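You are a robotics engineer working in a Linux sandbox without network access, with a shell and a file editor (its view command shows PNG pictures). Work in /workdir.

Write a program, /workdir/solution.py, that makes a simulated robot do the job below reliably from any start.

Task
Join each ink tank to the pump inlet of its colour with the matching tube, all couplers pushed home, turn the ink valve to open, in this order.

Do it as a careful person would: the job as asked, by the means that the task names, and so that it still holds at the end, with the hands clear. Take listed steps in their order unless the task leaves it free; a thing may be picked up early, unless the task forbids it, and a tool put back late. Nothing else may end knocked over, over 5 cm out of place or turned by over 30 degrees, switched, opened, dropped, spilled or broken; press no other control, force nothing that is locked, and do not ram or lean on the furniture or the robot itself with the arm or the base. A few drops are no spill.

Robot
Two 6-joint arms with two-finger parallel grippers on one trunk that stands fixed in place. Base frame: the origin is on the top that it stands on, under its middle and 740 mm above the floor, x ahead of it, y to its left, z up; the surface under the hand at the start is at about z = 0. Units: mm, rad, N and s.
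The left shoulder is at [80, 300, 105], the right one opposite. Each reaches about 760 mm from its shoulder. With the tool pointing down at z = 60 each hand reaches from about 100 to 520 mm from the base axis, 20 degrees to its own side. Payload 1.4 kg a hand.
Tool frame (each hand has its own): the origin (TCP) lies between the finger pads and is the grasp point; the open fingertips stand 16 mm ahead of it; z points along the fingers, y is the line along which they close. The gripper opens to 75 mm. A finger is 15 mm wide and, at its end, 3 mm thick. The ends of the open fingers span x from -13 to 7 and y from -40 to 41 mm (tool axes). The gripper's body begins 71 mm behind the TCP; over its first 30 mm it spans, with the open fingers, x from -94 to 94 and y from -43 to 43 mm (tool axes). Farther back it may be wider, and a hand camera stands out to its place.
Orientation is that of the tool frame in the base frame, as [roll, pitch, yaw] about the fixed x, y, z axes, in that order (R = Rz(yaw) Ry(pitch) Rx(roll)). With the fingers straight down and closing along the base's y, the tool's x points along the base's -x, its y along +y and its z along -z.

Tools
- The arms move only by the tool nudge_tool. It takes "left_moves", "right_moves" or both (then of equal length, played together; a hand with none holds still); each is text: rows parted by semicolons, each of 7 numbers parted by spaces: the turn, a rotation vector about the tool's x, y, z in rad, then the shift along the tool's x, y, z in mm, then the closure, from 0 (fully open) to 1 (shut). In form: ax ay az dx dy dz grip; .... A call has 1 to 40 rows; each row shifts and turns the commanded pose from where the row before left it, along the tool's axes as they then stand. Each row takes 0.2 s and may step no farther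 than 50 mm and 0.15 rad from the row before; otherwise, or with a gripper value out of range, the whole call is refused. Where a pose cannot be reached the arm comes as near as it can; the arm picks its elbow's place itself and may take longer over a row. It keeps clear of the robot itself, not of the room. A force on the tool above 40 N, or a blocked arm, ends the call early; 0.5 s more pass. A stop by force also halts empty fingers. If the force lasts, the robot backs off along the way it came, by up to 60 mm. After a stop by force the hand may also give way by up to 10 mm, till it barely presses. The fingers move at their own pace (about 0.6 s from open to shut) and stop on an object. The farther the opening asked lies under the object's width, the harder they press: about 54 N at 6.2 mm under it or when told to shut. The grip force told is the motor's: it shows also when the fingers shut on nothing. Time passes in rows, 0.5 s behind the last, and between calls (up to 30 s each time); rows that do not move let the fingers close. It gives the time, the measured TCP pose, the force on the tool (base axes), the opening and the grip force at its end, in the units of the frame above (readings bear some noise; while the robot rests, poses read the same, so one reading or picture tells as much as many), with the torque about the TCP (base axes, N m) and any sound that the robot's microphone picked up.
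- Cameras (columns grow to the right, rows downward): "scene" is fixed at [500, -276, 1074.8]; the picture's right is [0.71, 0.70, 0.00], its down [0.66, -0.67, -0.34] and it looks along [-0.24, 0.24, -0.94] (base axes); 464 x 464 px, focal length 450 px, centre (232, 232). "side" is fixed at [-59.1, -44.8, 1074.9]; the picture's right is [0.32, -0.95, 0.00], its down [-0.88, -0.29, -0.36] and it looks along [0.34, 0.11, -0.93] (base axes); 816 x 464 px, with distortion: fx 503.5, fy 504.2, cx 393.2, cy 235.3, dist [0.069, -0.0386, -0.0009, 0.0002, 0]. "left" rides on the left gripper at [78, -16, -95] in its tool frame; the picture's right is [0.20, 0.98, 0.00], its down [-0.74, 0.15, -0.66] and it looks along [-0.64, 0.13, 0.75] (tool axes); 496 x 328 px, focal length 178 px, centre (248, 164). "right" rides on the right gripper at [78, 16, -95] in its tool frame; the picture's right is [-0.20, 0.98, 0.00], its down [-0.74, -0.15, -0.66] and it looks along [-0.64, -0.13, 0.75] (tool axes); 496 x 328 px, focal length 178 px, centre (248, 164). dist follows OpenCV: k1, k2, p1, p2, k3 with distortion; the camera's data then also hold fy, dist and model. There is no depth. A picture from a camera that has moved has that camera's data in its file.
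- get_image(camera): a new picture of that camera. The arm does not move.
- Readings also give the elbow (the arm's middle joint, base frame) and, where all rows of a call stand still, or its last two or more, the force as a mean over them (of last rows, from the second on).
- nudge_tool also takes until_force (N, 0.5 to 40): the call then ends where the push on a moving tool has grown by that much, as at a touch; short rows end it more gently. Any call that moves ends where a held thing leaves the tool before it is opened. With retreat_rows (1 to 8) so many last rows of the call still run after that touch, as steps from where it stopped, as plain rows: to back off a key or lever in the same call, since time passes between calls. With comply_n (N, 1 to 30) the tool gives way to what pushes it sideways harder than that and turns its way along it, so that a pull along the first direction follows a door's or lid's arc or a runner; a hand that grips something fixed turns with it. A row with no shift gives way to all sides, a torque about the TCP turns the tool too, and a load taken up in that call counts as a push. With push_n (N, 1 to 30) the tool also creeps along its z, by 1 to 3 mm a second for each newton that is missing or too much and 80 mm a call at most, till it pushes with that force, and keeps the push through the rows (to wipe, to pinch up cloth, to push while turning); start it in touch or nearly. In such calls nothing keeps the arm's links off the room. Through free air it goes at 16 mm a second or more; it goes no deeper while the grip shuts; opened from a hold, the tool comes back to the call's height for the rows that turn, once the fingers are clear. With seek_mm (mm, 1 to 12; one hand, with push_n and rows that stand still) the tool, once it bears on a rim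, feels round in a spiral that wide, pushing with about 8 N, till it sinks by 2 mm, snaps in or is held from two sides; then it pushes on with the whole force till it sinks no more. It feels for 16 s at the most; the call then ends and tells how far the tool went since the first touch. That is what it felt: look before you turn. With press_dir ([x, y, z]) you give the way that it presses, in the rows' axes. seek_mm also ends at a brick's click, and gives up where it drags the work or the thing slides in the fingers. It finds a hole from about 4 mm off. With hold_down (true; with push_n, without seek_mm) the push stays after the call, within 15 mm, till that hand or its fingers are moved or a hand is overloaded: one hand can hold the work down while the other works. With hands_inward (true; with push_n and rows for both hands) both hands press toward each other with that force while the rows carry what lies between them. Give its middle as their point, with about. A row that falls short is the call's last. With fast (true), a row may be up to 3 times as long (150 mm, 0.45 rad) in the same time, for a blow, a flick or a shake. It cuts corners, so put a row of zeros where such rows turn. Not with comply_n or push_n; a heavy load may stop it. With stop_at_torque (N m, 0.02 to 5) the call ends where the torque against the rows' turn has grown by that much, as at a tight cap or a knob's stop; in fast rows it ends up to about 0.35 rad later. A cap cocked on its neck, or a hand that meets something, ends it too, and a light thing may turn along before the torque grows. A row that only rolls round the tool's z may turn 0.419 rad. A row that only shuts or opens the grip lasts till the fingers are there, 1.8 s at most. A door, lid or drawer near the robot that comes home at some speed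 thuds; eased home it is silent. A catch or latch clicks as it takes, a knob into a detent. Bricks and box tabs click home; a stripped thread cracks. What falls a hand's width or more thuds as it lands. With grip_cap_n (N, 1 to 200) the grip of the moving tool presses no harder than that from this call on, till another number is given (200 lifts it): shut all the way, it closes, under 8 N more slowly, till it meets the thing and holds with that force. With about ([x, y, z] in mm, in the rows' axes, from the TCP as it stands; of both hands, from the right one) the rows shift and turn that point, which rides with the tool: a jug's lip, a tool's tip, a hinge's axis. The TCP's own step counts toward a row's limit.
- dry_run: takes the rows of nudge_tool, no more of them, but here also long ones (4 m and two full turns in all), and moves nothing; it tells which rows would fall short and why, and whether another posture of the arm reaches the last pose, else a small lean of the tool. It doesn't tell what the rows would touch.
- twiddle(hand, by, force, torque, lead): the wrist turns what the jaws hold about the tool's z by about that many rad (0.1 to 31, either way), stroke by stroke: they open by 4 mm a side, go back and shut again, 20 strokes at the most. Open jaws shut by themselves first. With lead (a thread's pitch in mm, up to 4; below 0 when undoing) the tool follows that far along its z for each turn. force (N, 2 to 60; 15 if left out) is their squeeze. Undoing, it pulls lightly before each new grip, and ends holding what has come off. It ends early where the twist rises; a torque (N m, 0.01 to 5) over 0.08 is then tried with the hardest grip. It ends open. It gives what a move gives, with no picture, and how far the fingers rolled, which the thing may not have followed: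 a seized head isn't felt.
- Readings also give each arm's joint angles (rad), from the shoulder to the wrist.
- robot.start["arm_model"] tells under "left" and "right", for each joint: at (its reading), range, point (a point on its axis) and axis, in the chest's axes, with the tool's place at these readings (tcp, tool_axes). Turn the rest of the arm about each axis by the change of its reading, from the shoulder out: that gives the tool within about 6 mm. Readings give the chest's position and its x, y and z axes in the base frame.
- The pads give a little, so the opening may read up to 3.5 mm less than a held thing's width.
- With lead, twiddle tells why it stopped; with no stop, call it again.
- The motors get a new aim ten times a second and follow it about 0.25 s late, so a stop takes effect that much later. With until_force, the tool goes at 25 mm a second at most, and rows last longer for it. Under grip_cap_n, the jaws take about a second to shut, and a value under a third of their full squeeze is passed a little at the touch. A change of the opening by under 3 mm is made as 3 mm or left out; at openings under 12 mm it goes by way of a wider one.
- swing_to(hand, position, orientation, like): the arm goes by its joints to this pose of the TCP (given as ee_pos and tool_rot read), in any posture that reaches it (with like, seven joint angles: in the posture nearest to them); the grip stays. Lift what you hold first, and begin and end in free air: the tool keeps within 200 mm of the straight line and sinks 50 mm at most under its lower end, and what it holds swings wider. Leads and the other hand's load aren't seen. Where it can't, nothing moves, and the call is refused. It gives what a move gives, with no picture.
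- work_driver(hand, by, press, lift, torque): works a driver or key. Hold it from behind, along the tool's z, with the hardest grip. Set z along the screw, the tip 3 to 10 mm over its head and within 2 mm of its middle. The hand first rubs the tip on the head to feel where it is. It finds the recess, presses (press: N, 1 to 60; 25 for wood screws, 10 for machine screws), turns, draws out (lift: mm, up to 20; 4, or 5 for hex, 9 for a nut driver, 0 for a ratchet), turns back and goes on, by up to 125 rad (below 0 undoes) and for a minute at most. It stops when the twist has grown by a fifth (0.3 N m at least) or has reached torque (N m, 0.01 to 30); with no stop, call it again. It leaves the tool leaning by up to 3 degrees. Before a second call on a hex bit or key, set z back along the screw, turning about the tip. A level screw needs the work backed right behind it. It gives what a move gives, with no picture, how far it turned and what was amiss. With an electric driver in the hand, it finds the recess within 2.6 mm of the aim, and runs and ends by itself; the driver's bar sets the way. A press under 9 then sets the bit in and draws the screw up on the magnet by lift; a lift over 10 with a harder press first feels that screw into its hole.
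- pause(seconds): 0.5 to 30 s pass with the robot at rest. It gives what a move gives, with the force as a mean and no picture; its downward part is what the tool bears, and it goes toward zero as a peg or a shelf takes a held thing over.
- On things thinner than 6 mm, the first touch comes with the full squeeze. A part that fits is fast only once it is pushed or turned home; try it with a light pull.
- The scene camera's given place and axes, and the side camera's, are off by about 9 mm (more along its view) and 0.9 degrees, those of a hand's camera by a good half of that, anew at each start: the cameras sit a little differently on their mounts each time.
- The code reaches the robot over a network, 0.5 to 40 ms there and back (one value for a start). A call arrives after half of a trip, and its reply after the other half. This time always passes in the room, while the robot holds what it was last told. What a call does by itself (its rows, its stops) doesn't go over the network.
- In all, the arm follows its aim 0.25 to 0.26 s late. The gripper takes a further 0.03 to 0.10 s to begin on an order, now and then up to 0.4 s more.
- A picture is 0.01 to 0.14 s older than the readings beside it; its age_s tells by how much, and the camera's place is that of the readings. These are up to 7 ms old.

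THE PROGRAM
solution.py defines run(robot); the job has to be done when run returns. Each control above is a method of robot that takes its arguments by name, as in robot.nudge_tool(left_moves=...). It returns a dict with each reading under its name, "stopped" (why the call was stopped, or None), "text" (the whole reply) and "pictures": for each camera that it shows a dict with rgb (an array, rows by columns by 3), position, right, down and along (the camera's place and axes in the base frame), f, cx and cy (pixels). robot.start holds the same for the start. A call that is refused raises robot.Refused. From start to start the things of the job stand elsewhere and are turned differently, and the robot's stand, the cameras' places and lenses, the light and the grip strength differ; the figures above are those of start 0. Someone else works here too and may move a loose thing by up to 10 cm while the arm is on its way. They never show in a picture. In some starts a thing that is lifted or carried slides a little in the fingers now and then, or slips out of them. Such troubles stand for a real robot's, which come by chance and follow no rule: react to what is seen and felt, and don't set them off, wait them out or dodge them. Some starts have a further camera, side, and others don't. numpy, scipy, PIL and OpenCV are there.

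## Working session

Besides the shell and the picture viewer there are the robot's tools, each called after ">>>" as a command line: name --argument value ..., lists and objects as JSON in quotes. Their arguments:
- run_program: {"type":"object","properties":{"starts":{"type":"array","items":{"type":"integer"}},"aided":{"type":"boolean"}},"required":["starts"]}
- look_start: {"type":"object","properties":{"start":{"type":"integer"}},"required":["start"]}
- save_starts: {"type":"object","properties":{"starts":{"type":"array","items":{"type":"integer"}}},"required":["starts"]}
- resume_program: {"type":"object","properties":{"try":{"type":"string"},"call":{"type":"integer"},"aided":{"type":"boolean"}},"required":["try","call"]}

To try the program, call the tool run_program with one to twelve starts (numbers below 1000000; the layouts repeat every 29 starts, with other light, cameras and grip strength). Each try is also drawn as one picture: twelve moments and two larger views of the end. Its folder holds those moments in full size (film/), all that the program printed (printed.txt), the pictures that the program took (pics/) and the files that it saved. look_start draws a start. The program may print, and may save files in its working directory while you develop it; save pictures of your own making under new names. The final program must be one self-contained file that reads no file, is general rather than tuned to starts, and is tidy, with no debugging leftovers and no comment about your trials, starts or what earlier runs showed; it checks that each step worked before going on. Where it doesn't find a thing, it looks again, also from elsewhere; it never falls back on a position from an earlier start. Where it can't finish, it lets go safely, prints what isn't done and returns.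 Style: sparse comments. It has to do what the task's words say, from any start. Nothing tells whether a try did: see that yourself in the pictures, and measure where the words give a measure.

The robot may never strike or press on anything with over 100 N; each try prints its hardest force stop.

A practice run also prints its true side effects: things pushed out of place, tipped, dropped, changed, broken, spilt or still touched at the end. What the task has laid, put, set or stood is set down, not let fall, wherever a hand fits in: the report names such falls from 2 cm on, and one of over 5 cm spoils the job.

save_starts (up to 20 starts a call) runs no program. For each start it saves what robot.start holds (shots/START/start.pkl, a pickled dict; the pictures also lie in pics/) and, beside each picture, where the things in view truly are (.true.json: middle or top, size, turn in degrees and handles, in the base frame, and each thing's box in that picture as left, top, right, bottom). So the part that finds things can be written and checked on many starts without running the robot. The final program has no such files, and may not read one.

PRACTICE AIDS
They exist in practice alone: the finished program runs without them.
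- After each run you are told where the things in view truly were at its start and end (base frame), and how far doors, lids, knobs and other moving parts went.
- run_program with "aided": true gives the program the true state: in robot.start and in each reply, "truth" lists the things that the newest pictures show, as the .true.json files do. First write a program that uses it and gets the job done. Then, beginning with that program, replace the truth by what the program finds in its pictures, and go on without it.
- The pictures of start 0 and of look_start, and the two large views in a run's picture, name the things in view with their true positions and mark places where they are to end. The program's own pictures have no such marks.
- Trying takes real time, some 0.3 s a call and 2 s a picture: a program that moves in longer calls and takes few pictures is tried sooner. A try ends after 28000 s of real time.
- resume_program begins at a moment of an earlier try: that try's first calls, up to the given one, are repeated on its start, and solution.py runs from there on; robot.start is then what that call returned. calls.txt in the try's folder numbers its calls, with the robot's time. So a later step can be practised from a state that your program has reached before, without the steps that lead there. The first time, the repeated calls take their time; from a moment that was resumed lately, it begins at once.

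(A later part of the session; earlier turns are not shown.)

```bash
cd /workdir; ls; wc -l src/*.py; cat src/a_geom.py src/b_view.py
```

```text
__pycache__
ba.pkl
ba.py
ba2.py
boot.py
boot2.py
boot3.pkl
boot3.py
build.sh
cs.py
dev.py
e1.py
e2.py
e3.py
e4.py
e5.py
e6.py
e7.py
ex1.py
ex2.py
ex3.py
ex4.py
ex5.py
exlib.py
fr.py
kin.py
mkres.py
mock.py
mont.py
pics
res.py
runs
shots
show.py
solution.py
src
start0
t1.py
t2.pkl
t2.py
t3.py
t4.py
t5.py
t6.py
tips.py
trk.py
v
x1.py
  209 src/a_geom.py
  273 src/b_view.py
  301 src/c_coupler.py
  211 src/d_arm.py
  309 src/e_job.py
 1303 total
"""Joins six ink tanks to the pump inlets with their tubes, then opens the ink valve.

Poses are 4x4 matrices in mm. Work is planned in the panel frame: its origin is on
the table under the middle of the pump's face, x goes into the face, y left, z up.
"""
import itertools
from collections import Counter, namedtuple

import cv2
import numpy as np
from scipy.optimize import least_squares, linear_sum_assignment
from scipy.spatial.transform import Rotation

COLOURS = ("black", "cyan", "magenta", "yellow", "white", "green")
SIDES = {"left": 1, "right": -1}
X, Y, Z = np.eye(3)

SOCKET_Y = np.array([300, 240, 180, 100, 60, 20, -20, -60, -100, -180, -240, -300.0])
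INLETS, OUTLETS = (3, 4, 5, 6, 7, 8), (0, 1, 2, 9, 10, 11)
SOCKET_Z, RING_R, FOOT = 44.8, 13.5, 1.2
PUMP_HALF, PUMP_TOP = 128.5, 83.2
RACK_IN, RACK_OUT, RACK_TOP = 146.0, 332.8, 67.2

# A coupler, along its axis from the middle of its body.
BODY_R, BODY_HALF, NOSE_END, TAIL_END, TAIL_R = 7.5, 14.0, 25.0, -22.0, 4.0
HOME_DEPTH = 11.0

# The valve's lever, and its bearing from the hub when open.
HUB, LEVER_LENGTH, LEVER_HALF, LEVER_OPEN = np.array([54.0, 0, 104.5]), 50.0, 4.3, -np.pi
FURNITURE = [((0, -RACK_OUT, 0), (200, RACK_OUT, PUMP_TOP)),
             ((8, RACK_IN, 0), (200, RACK_OUT, 180)), ((8, -RACK_OUT, 0), (200, -RACK_IN, 180))]

# The hand, in the tool frame.
FULL_OPENING, GRASP_OPENING = 75.0, 26.0
FINGERTIP = np.array([2.5, 1.65, 16.0])
FINGER_FRONT = 6.0
FINGER = np.array([[3, 0, 17], [3, 3.5, 17], [-4, 0, 16], [6, 7, -4], [4, 26, -42],
                   [2, 29, -68], [2, 0, -68], [-50, 0, -62.0]])
GRIPPER_BODY = np.array(list(itertools.product((-94, 2), (-46, 46), (-66, -101))), float)
HAND = np.vstack([np.linspace((x, y * 16, 16), (x * 4, y * 42, -60), 8) for x in (-4, 4) for y in (-1, 1)]
                 + list(itertools.product((-45, 0, 45), (-46, 0, 46), (-68, -105, -190)))
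                 + list(itertools.product((94,), (-32, 32), (-80, -110))))

# The arms: friction (rad) and stiffness (N mm/rad) of the joints, and how far their model may be off.
DEAD_BAND = np.array([3.0, 6.0, 7.0, 6.5, 4.5, 4.5]) / 1000
STIFFNESS = np.array([80, 80, 80, 10, 10, 10]) * 1000.0
BENDING, LEAST_ELBOW = 0.2, 0.6
MODEL_SPREAD = np.array([1.2, 1.2, 1.2, 0.007, 0.007, 0.007])
# Joint offsets; the panel's x, y and yaw; shift and turn of the hand.
MODEL_PRIOR = np.array([0.02, 0.02, 0.02, 0.04, 0.04, 0.06, 60, 300, 0.1, 1, 1, 1, 0.008, 0.008, 0.008])

PANEL_GUESS_X = 435.0
TRAVEL_X, TRAVEL_Z, CARRY_X, CARRY_Z = -100.0, 105.0, -75.0, 55.0
PLUG_LEAN = np.radians(42)
# Places to look from, for the left arm: x, y, z, yaw, lean.
FIRST_LOOKS = ((-145, 330, 140, 0, 0), (-145, 200, 170, -0.35, 0.7), (-145, 180, 140, 0, 0),
               (-145, 140, 110, 0.2, 0.73), (-145, 30, 140, 0, 0), (-145, 60, 170, 0, 0.5))
TABLE_LOOKS = ((-145, 370, 140, 0, 0), (-85, 260, 140, 0, 0), (-145, 150, 140, 0, 0), (-85, 50, 140, 0, 0))


class Trouble(Exception):
    pass


class Stopped(Trouble):
    pass


def rot(vector):
    return Rotation.from_rotvec(vector).as_matrix()


def rotvec(matrix):
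    return Rotation.from_matrix(matrix).as_rotvec()


def unit(v):
    return v / (np.linalg.norm(v, axis=-1, keepdims=True) + 1e-12)


def wrap(angle):
    return (angle + np.pi) % (2 * np.pi) - np.pi


def pose(rotation=np.eye(3), position=(0, 0, 0)):
    t = np.eye(4)
    t[:3, :3], t[:3, 3] = rotation, position
    return t


def inv(t):
    return pose(t[:3, :3].T, -t[:3, :3].T @ t[:3, 3])


def carry(t, points):
    return np.asarray(points, float) @ t[:3, :3].T + t[:3, 3]


def nudged(t, step):
    return pose(rot(step[3:6]) @ t[:3, :3], t[:3, 3] + step[:3])


def shifted(t, shift):
    return pose(t[:3, :3], t[:3, 3] + shift)


def difference(a, b):
    return np.r_[a[:3, 3] - b[:3, 3], rotvec(a[:3, :3] @ b[:3, :3].T)]


def between(a, b, count):
    change = difference(b, a)
    return [nudged(a, change * (k + 1) / count) for k in range(count)]


def camera_pose(picture):
    axes = np.c_[picture["right"], picture["down"], picture["along"]]
    return pose(Rotation.from_matrix(axes).as_matrix(), picture["position"])


def tool_pose(position, yaw=0.0, lean=0.0):
    """Fingers down, then leant so that they point ahead along the yaw."""
    return pose(rot(Z * yaw) @ rot(-Y * lean) @ np.diag([-1.0, 1, -1]), position)


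def yaw_of(tool):
    return np.arctan2(-tool[0, 1], tool[1, 1])


def heading(yaw, pitch=0.0):
    return np.array([np.cos(yaw) * np.cos(pitch), np.sin(yaw) * np.cos(pitch), np.sin(pitch)])


def socket_at(index):
    return np.array([0, SOCKET_Y[index], SOCKET_Z])


def softened(residual, scale):
    return np.sign(residual) * scale * np.sqrt(np.log1p((residual / scale) ** 2))


def lattice(*ranges):
    return np.stack(np.meshgrid(*ranges, indexing="ij"), -1).astype(float)


class Panel:
    """What is known about the sockets."""

    def __init__(self):
        self.colours, self.plugged = ["any"] * len(SOCKET_Y), set()

    def free(self, colour):
        return [i for i, c in enumerate(self.colours) if c == colour and i not in self.plugged]

    def clearance(self, tool):
        """Least distance from the hand to the pump, the tanks and the plugged couplers."""
        boxes = FURNITURE + [(socket_at(i) - (38, 8, 8), socket_at(i) + 8) for i in self.plugged]
        low, high = np.array(boxes).transpose(1, 0, 2)
        points = carry(tool, HAND)[:, None]
        return np.maximum(low - points, points - high).max(-1).min()

    def hidden(self, points, eye):
        """Which points of the face the plugged couplers hide from the eye."""
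        if not self.plugged:
            return np.zeros(len(points), bool)
        depths = np.arange(-1.0, -40, -6)[:, None, None]
        passing = points + (eye - points) * depths / eye[0]
        sockets = np.array([socket_at(i) for i in self.plugged])
        return (np.linalg.norm((passing[:, :, None] - sockets)[..., 1:], axis=-1) < BODY_R + 2).any((0, 2))


class Chain:
    """Kinematics of one arm in the base frame."""

    def __init__(self, model, chest):
        self.used = [i for i, axis in enumerate(model["axis"]) if any(axis)]
        self.zero = np.array(model["at"])[self.used]
        self.low, self.high = np.array(model["range"])[self.used].T
        self.axes = unit(np.array(model["axis"], float)[self.used]) @ chest[:3, :3].T
        self.points = carry(chest, np.array(model["point"])[self.used])
        axes = Rotation.from_matrix(np.array(model["tool_axes"]).T).as_matrix()
        self.tool = chest @ pose(axes, model["tcp"])

    def links(self, q):
        t, axes, points = np.eye(4), [], []
        for turn, axis, point in zip(rot(self.axes * (q - self.zero)[:, None]), self.axes, self.points):
            axes.append(t[:3, :3] @ axis)
            points.append(t[:3, :3] @ point + t[:3, 3])
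            t = t @ pose(turn, point - turn @ point)
        return t @ self.tool, np.array(axes), np.array(points)

    def forward(self, q):
        return self.links(q)[0]

    def jacobian(self, q):
        t, axes, points = self.links(q)
        return np.r_[np.cross(axes, t[:3, 3] - points).T, axes.T]

    def inverse(self, target, q, margin=-0.1):
        """Joint angles near q that reach the target inside the limits, or None."""
        for _ in range(30):
            error = difference(target, self.forward(q))
            if np.abs(error * [1, 1, 1, 200, 200, 200]).max() < 0.01:
                return q if np.all((q > self.low + margin) & (q < self.high - margin)) else None
            step = np.linalg.lstsq(self.jacobian(q), error, rcond=None)[0]
            q = q + step * min(1, 0.4 / np.abs(step).max())
        return None


def sample(image, uv):
    flat = np.asarray(uv, np.float32).reshape(-1, 2)
    grid = np.zeros((len(flat) // 1024 + 1, 1024, 2), np.float32)
    grid.reshape(-1, 2)[:len(flat)] = np.clip(flat, -9999, 9999)
    values = cv2.remap(image, grid, None, cv2.INTER_LINEAR, borderMode=cv2.BORDER_REPLICATE)
    return values.reshape(-1, *image.shape[2:])[:len(flat)].reshape(uv.shape[:-1] + image.shape[2:])


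def above(value, limit, width):
    return np.clip(0.5 + (value - limit) / width, 0, 1)


def likeness(tone, kind):
    """How much (0 to 1) tones look like a kind of surface; see View.tone."""
    red, blue, light = np.moveaxis(tone, -1, 0)
    if kind == "cyan":
        return above(-red, 0.2, 0.16) * above(blue, 0.11, 0.08)
    if kind == "magenta":
        return above(red, 0.52, 0.24) * above(blue, 0.17, 0.14)
    if kind == "yellow":
        return above(-blue, 0.3, 0.2) * above(red, 0.05, 0.1) * above(-red, -0.6, 0.2)
    if kind == "green":
        return above(-blue, 0.13, 0.1) * above(-red, 0.03, 0.1)
    if kind == "red":
        return above(red, 0.6, 0.3) * above(-blue, -0.13, 0.12)
    if kind == "face":
        return (above(-abs(red - 0.1), -0.16, 0.06) * above(-abs(blue - 0.11), -0.1, 0.04)
                * above(-light, 0.2, 0.1))
    if kind == "black":
        return above(-abs(red - 0.15), -0.25, 0.08) * above(-abs(blue), -0.15, 0.08) * above(-light, 0.6, 0.3)
    neutral = above(-abs(red - 0.21), -0.15, 0.08) * above(-abs(blue), -0.14, 0.08)
    if kind == "white":
        return neutral * above(light, -0.45, 0.3)
    return neutral


class View:
    """One hand-camera picture, with the camera's pose in the panel frame."""

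    def __init__(self, picture, camera, mount, opening):
        self.rgb = picture["rgb"].astype(np.float32)
        self.focal = picture["f"]
        self.centre = np.array([picture["cx"], picture["cy"]]) - 0.5
        self.size = np.array(self.rgb.shape[1::-1])
        self.camera, self.mount, self.opening = camera, mount, opening
        self.hand = self.hand_mask()
        self.table = self.table_colour()
        self.tones = self.tone(cv2.GaussianBlur(self.rgb, (0, 0), 0.6))
        self.maps = {}

    @property
    def tool(self):
        return self.camera @ inv(self.mount)

    def project(self, points, camera=None):
        camera = self.camera if camera is None else camera
        local = (points - camera[:3, 3]) @ camera[:3, :3]
        return local[..., :2] / np.maximum(local[..., 2:], 1) * self.focal + self.centre

    def rays(self, uv, camera=None):
        camera = self.camera if camera is None else camera
        flat = (np.asarray(uv, float) - self.centre) / self.focal
        return np.concatenate([flat, np.ones_like(flat[..., :1])], -1) @ camera[:3, :3].T

    def inside(self, uv, border=3):
        return np.all((uv > border) & (uv < self.size - 1 - border), -1)

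    def clear(self, uv, border=3):
        return self.inside(uv, border) & (sample(self.hand, uv) < 0.5)

    def hand_mask(self):
        mask = np.zeros(self.rgb.shape[:2], np.uint8)
        fingers = [(FINGER + Y * self.opening / 2) * [1, side, 1] for side in (1, -1)]
        for part in fingers + [GRIPPER_BODY]:
            outline = cv2.convexHull(self.project(part, self.mount).round().astype(np.int32))
            cv2.fillConvexPoly(mask, outline, 1)
        return cv2.dilate(mask, np.ones((3, 3))).astype(np.float32)

    def table_colour(self):
        uv = np.stack(np.meshgrid(*(np.arange(2, n, 4) for n in self.size)), -1)
        rays, eye = self.rays(uv), self.camera[:3, 3]
        reach = -eye[2] / np.minimum(rays[..., 2], -1e-3)
        spot = eye + rays * reach[..., None]
        on_table = (abs(spot[..., 0] + 200) < 185) & (abs(spot[..., 1]) < 480) & self.clear(uv)
        pixels = self.rgb[uv[..., 1], uv[..., 0]]
        return np.median(pixels[on_table] if on_table.sum() > 50 else pixels[:15].reshape(-1, 3), 0)

    def tone(self, rgb):
        """Log red/green, log blue/green and log green, each relative to the table top."""
        r, g, b = np.moveaxis(np.log((rgb + 8) / (self.table + 8)), -1, 0)
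        return np.stack([r - g, b - g, g], -1)

    def map(self, kind):
        if kind not in self.maps:
            self.maps[kind] = likeness(self.tones, kind).astype(np.float32)
        return self.maps[kind]

    def edges(self, uv, normals, reach, fits, gap=2.5):
        """Looks along each normal for the sharpest edge whose inner and outer tones fit."""
        w = int(gap * 2)
        steps = np.arange(-reach - gap, reach + gap + 0.01, 0.5)
        line = sample(self.rgb, uv[:, None] + normals[:, None] * steps[:, None])
        tones, n = self.tone(line), len(steps)
        ahead, behind = line[:, w + 2:n - w + 2], line[:, w - 2:n - w - 2]
        visible = np.linalg.norm(np.sqrt(ahead + 8) - np.sqrt(behind + 8), axis=-1) > 0.6
        slope = np.linalg.norm((ahead / 255) ** 2.2 - (behind / 255) ** 2.2, axis=-1)
        score = slope * visible * fits(tones[:, :-2 * w], tones[:, 2 * w:])
        rows, best = np.arange(len(uv)), np.clip(score.argmax(1), 1, score.shape[1] - 2)
        before, peak, after = (slope[rows, best + k] for k in (-1, 0, 1))
        found = (score[rows, best] > 0) & (peak >= before) & (peak >= after)
        offset = steps[w + best] + 0.25 * (before - after) / np.minimum(before - 2 * peak + after, -1e-9)
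        return found, uv + normals * offset[:, None]


def find_mount(views, nominal):
    """Places the camera on the gripper from where the open fingertips show."""
    light = np.sort([(v.rgb.mean(2) / v.table.mean()) ** 2.2 for v in views], 0)[-1].astype(np.float32)
    view, rays = views[0], []
    spread = view.opening + 2 * FINGERTIP[1]
    along, across = np.meshgrid(np.arange(-30, 22, 0.25), np.arange(-22, 22, 0.25), indexing="ij")
    for side in (-1, 1):
        tip = np.array([FINGERTIP[0], side * spread / 2, FINGERTIP[2]])
        uv = view.project(tip, nominal)
        ahead = unit(view.project(tip + Z, nominal) - uv)
        grid = uv + along[..., None] * ahead + across[..., None] * [-ahead[1], ahead[0]]
        patch = sample(light, grid)
        dark = patch < (np.percentile(patch, 4) + np.percentile(patch[along > 0], 30)) / 2
        labels = cv2.connectedComponents(dark.astype(np.uint8))[1]
        finger = labels == np.bincount(labels[0], dark[0]).argmax()
        end = along[finger].max()
        middle = across[finger & (along > end - 3)].mean()
        rays.append(view.rays(uv + end * ahead + middle * np.array([-ahead[1], ahead[0]]), nominal))
    lengths = np.linalg.lstsq(np.c_[-rays[0], rays[1]], Y * spread, rcond=None)[0]
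    tips = np.array(rays) * lengths[:, None]
    place = FINGERTIP * [1, 0, 1] - tips.mean(0)
    misfit = np.linalg.norm(tips[1] - tips[0] - Y * spread)
    if misfit > 2.5 or np.linalg.norm(place - nominal[:3, 3]) > 20:
        return None
    return pose(nominal[:3, :3], place)


def face_outline():
    """Points on the rings and box edges of the face: place, outward normal, ring or -1."""
    angles = np.arange(24) * np.pi / 12
    spokes = np.c_[0 * angles, np.cos(angles), np.sin(angles)]
    parts = [(socket_at(i) + spokes * RING_R, spokes, i) for i in range(len(SOCKET_Y))]
    lines = [((-PUMP_HALF, FOOT), (PUMP_HALF, FOOT), -Z, 24), ((-PUMP_HALF, PUMP_TOP), (PUMP_HALF, PUMP_TOP), Z, 24)]
    for side in (1, -1):
        lines += [((side * RACK_IN, FOOT), (side * RACK_OUT, FOOT), -Z, 20),
                  ((side * RACK_OUT, 0), (side * RACK_OUT, RACK_TOP), side * Y, 12),
                  ((side * PUMP_HALF, 0), (side * PUMP_HALF, PUMP_TOP), side * Y, 8)]
    for start, end, normal, count in lines:
        parts.append((np.linspace((0, *start), (0, *end), count + 2)[1:-1], np.tile(normal, (count, 1)), -1))
    return (np.vstack([p[0] for p in parts]), np.vstack([p[1] for p in parts]),
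            np.concatenate([np.full(len(p[0]), p[2]) for p in parts]))


FACE_POINTS, FACE_NORMALS, FACE_RING = face_outline()


def ring_edge(inner, outer, colour):
    brighter = inner[..., 2] - outer[..., 2]
    if colour == "white":
        return (likeness(inner, "neutral") > 0.5) & (brighter > 0.3)
    if colour == "black":
        return (abs(inner[..., 0] - 0.17) < 0.2) & (abs(inner[..., 1] - 0.04) < 0.12) & (brighter < -0.2)
    return likeness(inner, colour) > 0.5


def track_face(view, panel, spread, reaches):
    """Fits the camera pose to the face's edges. Returns (pose, information) or None."""
    camera, rings = view.camera, np.array([panel.colours[i] if i >= 0 else "" for i in FACE_RING], object)
    exposed = ~panel.hidden(FACE_POINTS, camera[:3, 3])

    def fits(inner, outer):
        good = (likeness(inner, "face") > 0.5) & (outer[..., 2] > inner[..., 2] + 0.18) & (rings == "")[:, None]
        for colour in COLOURS:
            rows = (rings == colour) | (rings == "any")
            good[rows] |= ring_edge(inner[rows], outer[rows], colour) & (likeness(outer[rows], "face") > 0.5)
        return good

    for reach in reaches:
        uv = view.project(FACE_POINTS, camera)
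        normals = unit(view.project(FACE_POINTS + np.cross(FACE_NORMALS, X), camera) - uv)[:, ::-1] * [1, -1]
        stretch = ((view.project(FACE_POINTS + FACE_NORMALS, camera) - uv) * normals).sum(1)
        normals *= np.sign(stretch)[:, None]
        usable = exposed & view.clear(uv, 4) & (abs(stretch) > 0.3)
        usable &= (FACE_POINTS - camera[:3, 3]) @ camera[:3, 2] > 20
        found, seen = view.edges(uv, normals, reach, fits)
        found &= usable
        if found.sum() < 30:
            return None

        def misses(trial):
            return ((view.project(FACE_POINTS[found], trial) - seen[found]) * normals[found]).sum(1)

        def cost(step):
            trial = nudged(camera, step)
            return np.r_[softened(misses(trial), reach / 5) / 0.5, difference(trial, view.camera) / spread]

        fit = least_squares(cost, np.zeros(6), x_scale=[1] * 3 + [0.01] * 3, max_nfev=12)
        camera = nudged(camera, fit.x)
    close = abs(misses(camera)) < 0.7
    on_rings = (close & (FACE_RING[found] >= 0)).sum()
    if on_rings < 20 or on_rings < 0.25 * (usable & (FACE_RING >= 0)).sum() or close.mean() < 0.65:
        return None
    return camera, fit.jac[:-6].T @ fit.jac[:-6]


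def ring_scores(view, y, z):
    """For a grid on the face: per colour, how well a ring of it fits at each place."""
    grid = np.stack(np.meshgrid(0.0, y, z, indexing="ij"), -1)[0]
    uv = view.project(grid)
    clear = view.clear(uv).astype(np.float32)
    radius = np.hypot(*np.mgrid[-20:21, -20:21])
    band, around = (((radius > a) & (radius < b)).astype(np.float32) for a, b in ((5.5, 11), (16, 19.5)))

    def mean(values, kernel):
        return cv2.filter2D(values * clear, -1, kernel / kernel.sum())

    light = sample(view.tones, uv)[..., 2]
    face = mean(sample(view.map("face"), uv), around)
    brighter = mean(light, band) - mean(light, around)
    scores = []
    for colour in COLOURS:
        if colour in ("black", "white"):
            contrast = above(brighter, 0.4, 0.3) if colour == "white" else above(-brighter, 0.25, 0.2)
        else:
            contrast = 1
        scores.append(mean(sample(view.map("neutral" if colour == "white" else colour), uv), band) * contrast * face)
    return np.array(scores)


def find_face(view):
    """Finds the row of sockets from a rough camera pose. Returns a better one or None."""
    y, z = np.arange(-480.0, 480), np.arange(-20.0, 110)
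    score = cv2.GaussianBlur(ring_scores(view, y, z).max(0), (0, 0), 1.5)
    peaks = np.argwhere((score == cv2.dilate(score, np.ones((25, 25)))) & (score > 0.4))
    spots = y[peaks[:, 0]] + 1j * z[peaks[:, 1]]
    best, matches = 0, None
    for (a, b), (i, j) in itertools.product(itertools.permutations(spots, 2),
                                            itertools.combinations(range(len(SOCKET_Y)), 2)):
        scale = (a - b) / (SOCKET_Y[i] - SOCKET_Y[j])
        if abs(scale - 1) > 0.25:
            continue
        gaps = abs((a + scale * (SOCKET_Y - SOCKET_Y[i]))[:, None] - spots)
        support = np.clip(1 - (gaps.min(1) / 9) ** 2, 0, 1).sum()
        if support > best:
            best, matches = support, [(k, spots[row.argmin()]) for k, row in enumerate(gaps) if row.min() < 9]
    if best < 6:
        return None
    sockets = np.array([socket_at(k) for k, _ in matches])
    seen = view.project(np.array([[0, spot.real, spot.imag] for _, spot in matches]))
    start = shifted(view.camera, Y * np.median([SOCKET_Y[k] - spot.real for k, spot in matches]))
    fit = least_squares(lambda s: np.r_[(view.project(sockets, nudged(start, s)) - seen).ravel(),
                                        s / [30, 30, 8, 0.06, 0.04, 0.06]], np.zeros(6), loss="soft_l1")
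    return nudged(start, fit.x)


def read_colours(views):
    """The colour of each socket, or None if one of them is in doubt."""
    y, z = np.arange(-330.0, 331), SOCKET_Z + np.arange(-22, 23)
    places = (SOCKET_Y - y[0]).astype(int)
    score = np.max([ring_scores(view, y, z)[:, places, 22] for view in views], 0).T
    colours = [None] * len(SOCKET_Y)
    for group in (INLETS, OUTLETS):
        for row, column in zip(*linear_sum_assignment(-score[list(group)])):
            if score[group[row], column] < 0.3:
                return None
            colours[group[row]] = COLOURS[column]
    return colours
```

```bash
cd /workdir; cat src/c_coupler.py src/d_arm.py
```

```text
class Coupler:
    """Middle of the body, and the axis from tail to nose."""

    def __init__(self, colour, centre, axis, quality=0.0):
        self.colour, self.centre, self.axis, self.quality = colour, np.asarray(centre, float), axis, quality
        self.sightings = []

    @property
    def yaw(self):
        return np.arctan2(self.axis[1], self.axis[0])

    def at(self, along):
        return self.centre + np.multiply.outer(along, self.axis)

    def apart(self, other):
        return np.linalg.norm((self.centre - other.centre)[:2])

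    def moved(self, t):
        return Coupler(self.colour, carry(t, self.centre), t[:3, :3] @ self.axis, self.quality)

    def nudged(self, step):
        return Coupler(self.colour, self.centre + step[:3], rot(step[3:6]) @ self.axis)

    def outline(self, view, ends, count):
        """Offsets from the centre, and normals in the picture, along the silhouette of a round part."""
        side = unit(np.cross(self.axis, view.camera[:3, 1]))
        angles = np.arange(48) * np.pi / 24
        circle = np.outer(np.cos(angles), side) + np.outer(np.sin(angles), np.cross(side, self.axis))
        rims = np.vstack([along * self.axis + radius * circle for along, radius in ends])
        uv = view.project(self.centre + rims)
        hull = cv2.convexHull(uv.astype(np.float32), clockwise=False, returnPoints=False)[:, 0]
        hull = np.r_[hull, hull[0]]
        runs = np.diff(uv[hull], axis=0)
        marks = np.r_[0, np.cumsum(np.linalg.norm(runs, axis=1))]
        places = (np.arange(count) + 0.5) * marks[-1] / count
        offsets = np.stack([np.interp(places, marks, rims[hull, k]) for k in range(3)], -1)
        return offsets, unit(runs[np.searchsorted(marks, places) - 1][:, ::-1] * [1, -1]), uv[hull]


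TABLE_LIMITS = (-340, -6, -620, 620)
BODY = ((-BODY_HALF, BODY_R), (BODY_HALF, BODY_R))
TAIL = ((TAIL_END, TAIL_R - 0.5), (-BODY_HALF, TAIL_R + 0.4))


def lying_score(view, colour, centres, axes):
    """How well a coupler of this colour, at each of these places, explains the picture."""
    sight = unit(centres - view.camera[:3, 3])
    across = unit(np.cross(axes, sight))
    slant = (axes * sight).sum(-1, keepdims=True)
    bulge = np.minimum(4.5 * abs(slant) / np.sqrt(1 - slant ** 2), 25)[..., None]

    def mean(kind, alongs, sides, beyond=0):
        along, side = (np.ravel(g)[:, None] for g in np.meshgrid(alongs, sides))
        along = along + beyond * np.sign(along) * bulge
        uv = view.project(centres[:, None] + along * axes[:, None] + side * across[:, None])
        return (sample(view.map(kind), uv) * view.clear(uv, 0)).reshape(len(centres), len(sides), -1)

    body = mean(colour, (-11, -5, 0, 6, 12), (-5, 0, 5)).mean((1, 2))
    flanks = mean(colour, (-11, -4, 4, 11), (-10.5, 10.5)).mean((1, 2))
    ends = mean(colour, (-17.5, 17.5), (-6.5, 6.5), 1).mean((1, 2))
    tube = (mean(colour, (-27, -31, -35), (-1.5, 0, 1.5)).max(1) - mean(colour, (29, 33, 37), (0,))[:, 0]).mean(1)
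    tail = (mean("white", (-18, -20), (-1.5, 1.5)) - mean("white", (18, 20), (-1.5, 1.5), 0.5)).mean((1, 2))
    return body - 0.7 * flanks - 0.4 * ends + 0.2 * tube + 0.2 * tail


def best_lying(view, colour, centre, yaws, along, across):
    yaw, ahead, aside = (np.ravel(g) for g in np.meshgrid(yaws, along, across))
    axes = np.c_[np.cos(yaw), np.sin(yaw), 0 * yaw]
    centres = centre + ahead[:, None] * axes + aside[:, None] * np.cross(Z, axes)
    score = lying_score(view, colour, centres, axes)
    best = score.argmax()
    return Coupler(colour, centres[best], axes[best], score[best])


def fit_coupler(view, coupler, priors, reaches=(4, 2.5, 2)):
    """Fits the silhouettes of body and tail. The quality is the share of the body's that is seen."""
    colour = coupler.colour

    def body_edge(inner, outer):
        good = likeness(inner, colour) - likeness(outer, colour) > 0.45
        if colour == "black":
            good |= (likeness(inner, colour) > 0.5) & (outer[..., 2] > inner[..., 2] + 0.3)
        return good

    def tail_edge(inner, outer):
        return (likeness(inner, "neutral") > 0.5) & (likeness(outer, "white") < likeness(inner, "white") - 0.4)

    for reach in reaches:
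        offsets, normals, _ = coupler.outline(view, BODY, 64)
        tail_offsets, tail_normals, tail_hull = coupler.outline(view, TAIL, 24)
        uv, tail_uv = view.project(coupler.centre + offsets), view.project(coupler.centre + tail_offsets)
        hull = tail_hull.astype(np.float32)
        usable = np.array([cv2.pointPolygonTest(hull, tuple(map(float, p)), True) < -1 for p in uv])
        usable &= view.clear(uv)
        found, seen = view.edges(uv, normals, reach, body_edge, 2)
        found &= usable
        tail_found, tail_seen = view.edges(tail_uv, tail_normals, min(reach, 2.5), tail_edge, 1.5)
        tail_found &= (view.camera[:3, 3] - coupler.centre) @ coupler.axis > 0
        tail_found &= view.clear(tail_uv)
        offsets, normals, seen = (np.r_[a[found], b[tail_found]] for a, b in
                                  ((offsets, tail_offsets), (normals, tail_normals), (seen, tail_seen)))
        if len(offsets) < 12:
            return Coupler(colour, coupler.centre, coupler.axis)

        def misses(step):
            return ((view.project(coupler.centre + step[:3] + offsets @ rot(step[3:]).T) - seen) * normals).sum(1)

        def cost(step):
            return np.r_[softened(misses(step), reach / 4) / 0.6, priors(coupler.nudged(step)),
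                         100 * step[3:] @ coupler.axis]

        step = least_squares(cost, np.zeros(6), x_scale=[1] * 3 + [0.03] * 3, max_nfev=12).x
        close = abs(misses(step)) < 0.9
        coupler = coupler.nudged(step)
    coupler.quality = close[:found.sum()].sum() / max(usable.sum(), 40)
    return coupler


def on_table(coupler):
    return [(coupler.centre[2] - BODY_R) / 1.2, coupler.axis[2] / 0.04]


def lying_couplers(view, colour, limits):
    """The couplers of a colour that lie within limits (x0, x1, y0, y1) on the table."""
    x, y = np.arange(limits[0], limits[1], 1.5), np.arange(limits[2], limits[3], 1.5)
    grid = np.stack(np.meshgrid(x, y, BODY_R, indexing="ij"), -1)[:, :, 0]
    uv = view.project(grid)
    eye = view.camera[:3, 3]
    near = (np.linalg.norm(grid - eye, axis=-1) < 380) & ((grid - eye) @ view.camera[:3, 2] > 40)
    blobs = cv2.GaussianBlur(sample(view.map(colour), uv) * view.clear(uv, 0) * near, (0, 0), 3)
    blobs = blobs - 0.5 * cv2.GaussianBlur(blobs, (0, 0), 10)
    peaks = np.argwhere((blobs == cv2.dilate(blobs, np.ones((9, 9)))) & (blobs > 0.42))
    found = []
    for peak in sorted(map(tuple, peaks), key=lambda p: -blobs[p])[:10]:
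        rough = best_lying(view, colour, grid[peak], np.arange(24) * np.pi / 12, np.arange(-9, 10, 3), (-2, 0, 2))
        rough = best_lying(view, colour, rough.centre, rough.yaw + np.arange(-3, 4) * 0.06,
                           np.arange(-2, 3), (-1, 0, 1))
        if rough.quality < 0.6:
            continue
        coupler = fit_coupler(view, rough, on_table, (2.5, 2))
        if coupler.quality > 0.35 and coupler.axis @ rough.axis > 0.92 and coupler.apart(rough) < 10:
            coupler.quality *= rough.quality
            found.append(coupler)
    return distinct(found)


def distinct(couplers):
    kept = []
    for coupler in sorted(couplers, key=lambda c: -c.quality):
        if all(coupler.apart(other) > 14 for other in kept):
            kept.append(coupler)
    return kept


def fused(sightings, start):
    """One coupler from (eye, fit, error) sightings, each of which tells directions but hardly range."""
    eyes, errors = np.array([s[0] for s in sightings]), np.array([s[2] for s in sightings])[:, None]
    sights = unit(np.array([s[1].centre for s in sightings]) - eyes)
    normals = np.cross(sights, [s[1].axis for s in sightings])

    def cost(step):
        trial = start.nudged(step)
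        misses = np.c_[np.cross(trial.centre - eyes, sights), 40 * normals @ trial.axis] / errors
        return np.r_[softened(misses.ravel(), 2), softened(np.array(on_table(trial)), 1.2),
                     100 * step[3:] @ start.axis]

    coupler = start.nudged(least_squares(cost, np.zeros(6), x_scale=[1] * 3 + [0.03] * 3, max_nfev=15).x)
    coupler.sightings, coupler.quality = sightings, sum(s[1].quality for s in sightings)
    return coupler


def find_couplers(views, colour):
    """The loose couplers of a colour that the views show, the surest first."""
    fits = [(view.camera[:3, 3], fit) for view in views for fit in lying_couplers(view, colour, TABLE_LIMITS)]
    found = []
    for best in distinct([fit for _, fit in fits]):
        group = [(eye, fit, 0.6 + np.linalg.norm(fit.centre - eye) / 200) for eye, fit in fits
                 if fit.apart(best) < 14 and abs(fit.axis @ best.axis) > 0.9]
        coupler = fused(group, best)
        both = np.array([coupler.axis, -coupler.axis])
        scores = np.array([lying_score(view, colour, np.tile(coupler.centre, (2, 1)), both) for view in views])
        ranges = np.array([np.linalg.norm(view.camera[:3, 3] - coupler.centre) for view in views])
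        coupler.axis = both[np.argmax((scores / ranges[:, None] ** 2).sum(0))]
        found.append(coupler)
    return [coupler for coupler in distinct(found) if coupler.quality > 0.6]


def refit(view, coupler):
    """The coupler as a closer view shows it, or None if it is not there."""
    def near(trial):
        return np.r_[(trial.centre - coupler.centre) / 3, (trial.axis - coupler.axis) / 0.05]

    fit = fit_coupler(view, coupler, near, (6, 4, 2.5, 2))
    note('   refit', cs(fit))  #dbg
    if fit.quality < 0.3:
        return None
    earlier = [(eye, seen, max(error, 1.2)) for eye, seen, error in coupler.sightings]
    return fused(earlier + [(view.camera[:3, 3], fit, 0.3)], fit)


def occupied(views, points, skip=None):
    """How surely (0 to 1) a tube or coupler is at each point; sight lines through skip do not count."""
    least, sights = np.ones((len(COLOURS), len(points))), []
    for view in views:
        uv, eye = view.project(points), view.camera[:3, 3]
        counts = view.clear(uv) & (np.linalg.norm(points - eye, axis=1) < 420)
        if skip is not None:
            spine = skip.at(np.linspace(TAIL_END, BODY_HALF, 10)) - eye
            counts &= np.linalg.norm(np.cross(unit(points - eye)[:, None], spine), axis=-1).min(1) > BODY_R + 2
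        maps = [sample(cv2.dilate(view.map(colour), np.ones((2, 2))), uv + 0.5) for colour in COLOURS]
        least = np.where(counts, np.minimum(least, maps), least)
        sights.append(unit(points - eye) * counts[:, None])
    parallax = np.linalg.norm(np.cross(np.array(sights)[:, None], sights), axis=-1).max((0, 1))
    return least.max(0) * ((parallax > 0.35) | (points[:, 2] < 5) & np.any(sights, (0, 2)))


def clutter(views, coupler):
    """How much lies beside the coupler, and how much above it, where the fingers would go."""
    frame = pose(rot(Z * coupler.yaw), coupler.centre)
    beside = lattice(np.arange(-12, 9, 4), (-16, -13.5, -11, 11, 13.5, 16), (-5,))
    over = lattice(np.arange(-28, 9, 4), np.arange(-15, 16, 3), np.arange(9, 43, 3))
    return [occupied(views, carry(frame, zone.reshape(-1, 3)), coupler).reshape(len(zone), -1).max(1).mean()
            for zone in (beside, over)]


def held_contour(eye, centres, axes, opening):
    """Edges of held couplers in the tool frame: points, tangents, and which of them show.

    In order: rear rim (24), foot of the tail (9), far rim (9), sides (6).
    """
    centres, axes = centres[:, None], axes[:, None]
    top = unit(np.cross(np.cross(axes, eye - centres), axes))
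    side = np.cross(axes, top)

    def arc(along, radius, angles):
        cos, sin = np.cos(angles)[:, None], np.sin(angles)[:, None]
        return centres + along * axes + radius * (cos * top + sin * side), cos * side - sin * top

    height = ((eye - centres) * top).sum(-1, keepdims=True)
    graze = np.minimum(BODY_R / height, 1)
    flanks = [(centres + np.array([-7, 0, 7])[:, None] * axes + BODY_R * (graze * top + s * np.sqrt(1 - graze ** 2) * side),
               axes.repeat(3, 1)) for s in (1, -1)]
    parts = [arc(-BODY_HALF, BODY_R, np.arange(24) * np.pi / 12), arc(-BODY_HALF, TAIL_R, np.linspace(-1.5, 1.5, 9)),
             arc(BODY_HALF, BODY_R, np.linspace(-1.1, 1.1, 9))] + flanks
    points, tangents = (np.concatenate([p[k] for p in parts], 1) for k in (0, 1))
    share = (FINGER_FRONT - eye[0]) / (points[..., :1] - eye[0])
    crossing = eye + share * (points - eye)
    shown = (share[..., 0] > 1) | (abs(crossing[..., 1]) < opening / 2 - 0.7) | (crossing[..., 2] > FINGERTIP[2])
    rim = (points - eye) * (((centres - eye) * axes).sum(-1, keepdims=True) - BODY_HALF) / ((points - eye) * axes).sum(-1, keepdims=True)
    apart = np.linalg.norm(eye + rim - centres + BODY_HALF * axes, axis=-1) > BODY_R + 1.2
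    shown[:, :33] = True
    shown[:, 33:] &= apart[:, 33:]
    return points, tangents, shown


def fit_held(view, held, spread):
    """Finds the coupler between the fingers (tool frame), within about spread (mm, rad) of held."""
    eye, smooth = view.mount[:3, 3], cv2.GaussianBlur(view.rgb, (0, 0), 0.5)

    def pictured(centres, axes):
        points, tangents, shown = held_contour(eye, centres, axes, view.opening)
        uv = view.project(points, view.mount)
        return uv, unit(view.project(points + 0.1 * tangents, view.mount) - uv)[..., ::-1] * [1, -1], shown

    def strength(centres, axes):
        uv, normals, shown = pictured(centres, axes)
        a, b = sample(smooth, uv + 0.7 * normals), sample(smooth, uv - 0.7 * normals)
        contrast = np.linalg.norm(a - b, axis=-1) / ((a + b).mean(-1) + 30)
        return contrast / (contrast + 0.12), shown

    up = np.cross(Y, held.axis)
    steps = np.stack(np.meshgrid(*(np.arange(-n, n + 0.01, d) for n, d in
                                   ((2.5 * spread[0], 2.0), (2, 0.5), (2.5 * spread[0], 0.5)))), -1).reshape(-1, 3)
    centres = held.centre * [1, 0, 1] + steps @ np.array([held.axis, Y, up])
    score = strength(centres, np.tile(held.axis, (len(steps), 1)))[0][:, :33].mean(1)
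    rear = centres[np.argmax(score - 0.004 * (steps ** 2 / [spread[0] ** 2, 1, spread[0] ** 2]).sum(1))] - BODY_HALF * held.axis
    turns = np.arange(-3 * spread[1], 3 * spread[1], 0.008)
    axes = rot(np.outer(turns, Y)) @ held.axis
    score, shown = (part[:, 33:] for part in strength(rear + BODY_HALF * axes, axes))
    axis = axes[np.argmax((score * shown).sum(1) / (shown.sum(1) + 1) - 0.01 * (turns / spread[1]) ** 2)]
    found = Coupler(held.colour, rear + BODY_HALF * axis, axis)

    for reach in (1.5, 1.0):
        uv, normals, shown = (part[0] for part in pictured(found.centre[None], found.axis[None]))
        good, seen = view.edges(uv, normals, reach, lambda inner, outer: 1, 1.5)
        good &= shown

        def misses(step):
            trial = found.nudged(step)
            return ((pictured(trial.centre[None], trial.axis[None])[0][0] - seen) * normals).sum(1)

        def cost(step):
            trial = found.nudged(step)
            return np.r_[softened(misses(step)[good], 0.4) / 0.4, trial.centre[1], trial.axis[1] / 0.012,
                         (trial.centre - held.centre) / spread[0], (trial.axis - held.axis) / spread[1], 100 * step[3:] @ found.axis]

        step = least_squares(cost, np.zeros(6), x_scale=[1] * 3 + [0.03] * 3, max_nfev=10).x
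        close = good & (abs(misses(step)) < 0.6)
        found = found.nudged(step)
    found.quality = close.sum() / shown.sum()
    return found


class Arm:
    """One arm: learns how its readings and its soft joints err, and moves in the panel frame."""

    def __init__(self, robot, name, panel):
        self.robot, self.name, self.side, self.panel = robot, name, SIDES[name], panel
        start = robot.start
        chest = pose(np.array(start["chest axes"]).T, start["chest position"])
        self.chain = Chain(start["arm_model"][name], chest)
        self.read(start)
        self.mount = inv(self.chain.forward(self.q)) @ camera_pose(start["pictures"][name])
        self.command, self.grip, self.parked = self.q.copy(), 0.0, True
        self.model, self.local, self.sightings = np.zeros(15), np.zeros(6), []

    def read(self, reply):
        self.reply, self.opening = reply, reply[self.name + "_opening"]
        turn = Rotation.from_euler("xyz", reply[self.name + "_tool_rot"]).as_matrix()
        joints = np.array(reply[self.name + "_joint angles"])[self.chain.used]
        refined = self.chain.inverse(pose(turn, reply[self.name + "_ee_pos"]), joints)
        self.q = joints if refined is None else refined

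    @staticmethod
    def panel_pose(model):
        return pose(rot(Z * model[8]), (PANEL_GUESS_X + model[6], model[7], 0))

    def predicted(self, q, model):
        return inv(self.panel_pose(model)) @ self.chain.forward(q + model[:6]) @ nudged(np.eye(4), model[9:])

    @property
    def tool(self):
        return nudged(self.predicted(self.q, self.model), self.local)

    def solve(self, target, q, margin):
        """The joint readings near q at which the tool would be at the target, or None."""
        seat = nudged(np.eye(4), self.model[9:])
        q = self.chain.inverse(self.panel_pose(self.model) @ nudged(target, -self.local) @ inv(seat),
                               q + self.model[:6], -0.6)
        if q is None:
            return None
        q = q - self.model[:6]
        return q if np.all((q > self.chain.low + margin) & (q < self.chain.high - margin)) else None

    def reaches(self, *targets):
        q = self.chain.zero
        for target in targets:
            q = self.solve(target, q, 0.06)
            if q is None or q[2] < LEAST_ELBOW:
                return False
        return True

    def leant(self, position, yaw=0.0, lean=0.0):
        """The tool pose at this place with the least lean, from the given one on, that is in reach."""
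        for extra in np.arange(0, 0.9, 0.1):
            if self.reaches(tool_pose(position, yaw, lean + extra)):
                return tool_pose(position, yaw, lean + extra)
        return None

    def rows(self, commands):
        last, rows = self.chain.forward(self.command), []
        for command in commands:
            target = self.chain.forward(command)
            change = difference(target, last)
            count = int(max(np.linalg.norm(change[:3]) / 48, np.linalg.norm(change[3:]) / 0.145)) + 1
            for part in between(last, target, count):
                step, last = inv(last) @ part, part
                rows.append(" ".join(f"{v:.5f}" for v in (*rotvec(step[:3, :3]), *step[:3, 3], self.grip)))
        return rows

    def play(self, commands, free=True):
        """Runs through these joint commands; free tells that nothing bears on the hand at the end."""
        rows, self.parked = self.rows(commands), False
        for first in range(0, len(rows), 40):
            self.read(self.robot.nudge_tool(**{self.name + "_moves": ";".join(rows[first:first + 40])}))
            if self.reply["stopped"] or "out of reach" in self.reply["text"]:
                self.command = self.q.copy()
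                note('   STOP', self.reply['stopped'], self.reply['text'][:300])  #dbg
                raise Stopped(f"the {self.name} arm was stopped: {self.reply['stopped'] or 'out of reach'}")
        self.command = commands[-1]
        if free:
            self.command = self.q + np.clip(self.command - self.q, -2.2 * DEAD_BAND, 2.2 * DEAD_BAND)

    def commands(self, targets, pace):
        """Joint commands along straight lines through the targets, ahead of them by the joints' friction."""
        last, q, commands = self.tool, self.q, []
        lead, rest = self.command - self.q, self.q
        for target in targets:
            change = difference(target, last)
            count = int(max(np.linalg.norm(change[:3]), np.linalg.norm(change[3:]) * 300) / pace) + 1
            for part in between(last, target, count):
                q = self.solve(part, q, -0.4)
                if q is None:
                    raise Trouble(f"the {self.name} arm cannot reach that pose")
                moving = abs(q - rest) > 0.002
                lead = np.where(moving, np.sign(q - rest) * DEAD_BAND, np.clip(lead, -DEAD_BAND, DEAD_BAND))
                commands.append(np.clip(q + lead, self.chain.low + 0.01, self.chain.high - 0.01))
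                rest = np.where(moving, q, rest)
            last = target
        return commands

    def move(self, *targets, opening=None, pace=35, free=True):
        commands = self.commands(targets, pace)
        if opening is not None:
            self.grip = 1 - opening / FULL_OPENING
        self.play(commands, free)

    def route(self, target):
        """Poses that lead up, across and on to the target, clear of the panel and the tubes."""
        def aloft(t, x):
            return pose(t[:3, :3], (min(t[0, 3], x), t[1, 3], max(t[2, 3], TRAVEL_Z)))

        here, there = aloft(self.tool, TRAVEL_X), aloft(target, TRAVEL_X)
        halfway = [tool_pose((here + there)[:3, 3] / 2, 0, 0.6)] if abs(yaw_of(here) - yaw_of(there)) > 2 else []
        return [aloft(self.tool, np.inf), here, *halfway, there, aloft(target, np.inf), target]

    def travel(self, target, opening=None):
        self.move(*self.route(target), opening=opening)

    def clears_itself(self, *targets):
        rows = self.rows(self.commands(targets, 150))
        return "short" not in self.robot.dry_run(**{self.name + "_moves": ";".join(rows[:40])})["text"]

    def park(self):
        if not self.parked:
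            self.travel(inv(self.panel_pose(self.model)) @ tool_pose((260, self.side * 430, 150), 0, 0.2))
            self.parked = True

    def set_opening(self, opening):
        self.grip = 1 - opening / FULL_OPENING
        self.play([self.command], free=False)

    def press(self, point, turn, force):
        """Pushes with a point of the tool frame, keeping it where it is and the tool at this orientation."""
        q = self.solve(pose(turn, carry(self.tool, point) - turn @ point), self.q, -0.1)
        if q is None:
            raise Trouble(f"the {self.name} arm cannot push there")
        wrench = np.r_[force, np.cross(self.chain.forward(q)[:3, :3] @ point, force)]
        loaded = q + self.chain.jacobian(q).T @ wrench / STIFFNESS
        self.play(list(np.linspace(self.command, loaded, 4)[1:]), free=False)

    def picture(self):
        picture = self.robot.get_image(camera=self.name)["pictures"][self.name]
        view = View(picture, self.tool @ self.mount, self.mount, self.opening)
        keep(self, view)  #dbg
        return view

    def learn(self, q, camera, information):
        """Refits joint offsets, the panel's place and the hand's seat to the sightings of the face."""
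        spread = np.linalg.inv(information + np.diag(1 / (10 * MODEL_SPREAD) ** 2)) + np.diag(MODEL_SPREAD ** 2)
        self.sightings.append((q, camera, np.linalg.inv(np.linalg.cholesky(spread))))
        kept = self.sightings[:8] + self.sightings[8:][-12:]

        def cost(model):
            misses = [weight @ difference(self.predicted(q, model) @ self.mount, seen) for q, seen, weight in kept]
            return np.r_[softened(np.ravel(misses), 2.5), model / MODEL_PRIOR]

        if len(kept) == 1:
            self.model[6:8] += (self.predicted(q, self.model) @ self.mount - camera)[:2, 3]
        self.model = least_squares(cost, self.model, x_scale=MODEL_PRIOR, max_nfev=8 if len(kept) < 8 else 3).x

    def register(self, view, q):
        """Finds the view's camera pose from the face. Tells whether the face was seen."""
        view.camera = nudged(self.predicted(q, self.model), self.local) @ self.mount
        if not self.sightings:
            rough = find_face(view)
            if rough is None:
                return False
            view.camera = rough
        reaches = (6, 4, 2.5, 2) if len(self.sightings) >= 6 else (10, 6, 4, 2.5, 2)
        found = track_face(view, self.panel, MODEL_SPREAD * 7, reaches)
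        view.tracked = bool(found)  #dbg
        if found:
            camera, information = found
            self.learn(q, camera, information)
            expected = self.predicted(q, self.model) @ self.mount
            gain = np.linalg.solve(information + np.diag(1 / MODEL_SPREAD ** 2), information)
            view.camera = nudged(expected, gain @ difference(camera, expected))
            self.local = difference(view.tool, self.predicted(q, self.model))
        return bool(found)

    def look(self):
        view = self.picture()
        self.register(view, self.q)
        return view

    def loaded_tool(self, force):
        """Where the tool is while a push bends the arm."""
        view = self.picture()
        view.camera = shifted(view.camera, -force * BENDING)
        found = track_face(view, self.panel, MODEL_SPREAD * 2, (4, 2.5, 2))
        view.tracked = bool(found)  #dbg
        if found:
            view.camera = found[0]
        return view.tool

    def calibrate(self):
        """Looks over this arm's half of the table. Returns the views that show the face."""
        shots = []
        for x, y, z, yaw, lean in FIRST_LOOKS:
            self.move(tool_pose((x, self.side * y, z), self.side * yaw, lean), opening=FULL_OPENING)
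            shots.append((self.picture(), self.q))
        mount = find_mount([view for view, _ in shots], self.mount)
        self.mount = self.mount if mount is None else mount
        views = []
        for view, q in shots[::-1] * 2:
            if view not in views:
                view.mount = self.mount
                view.hand = view.hand_mask()
                if self.register(view, q):
                    views.append(view)
        return views
```

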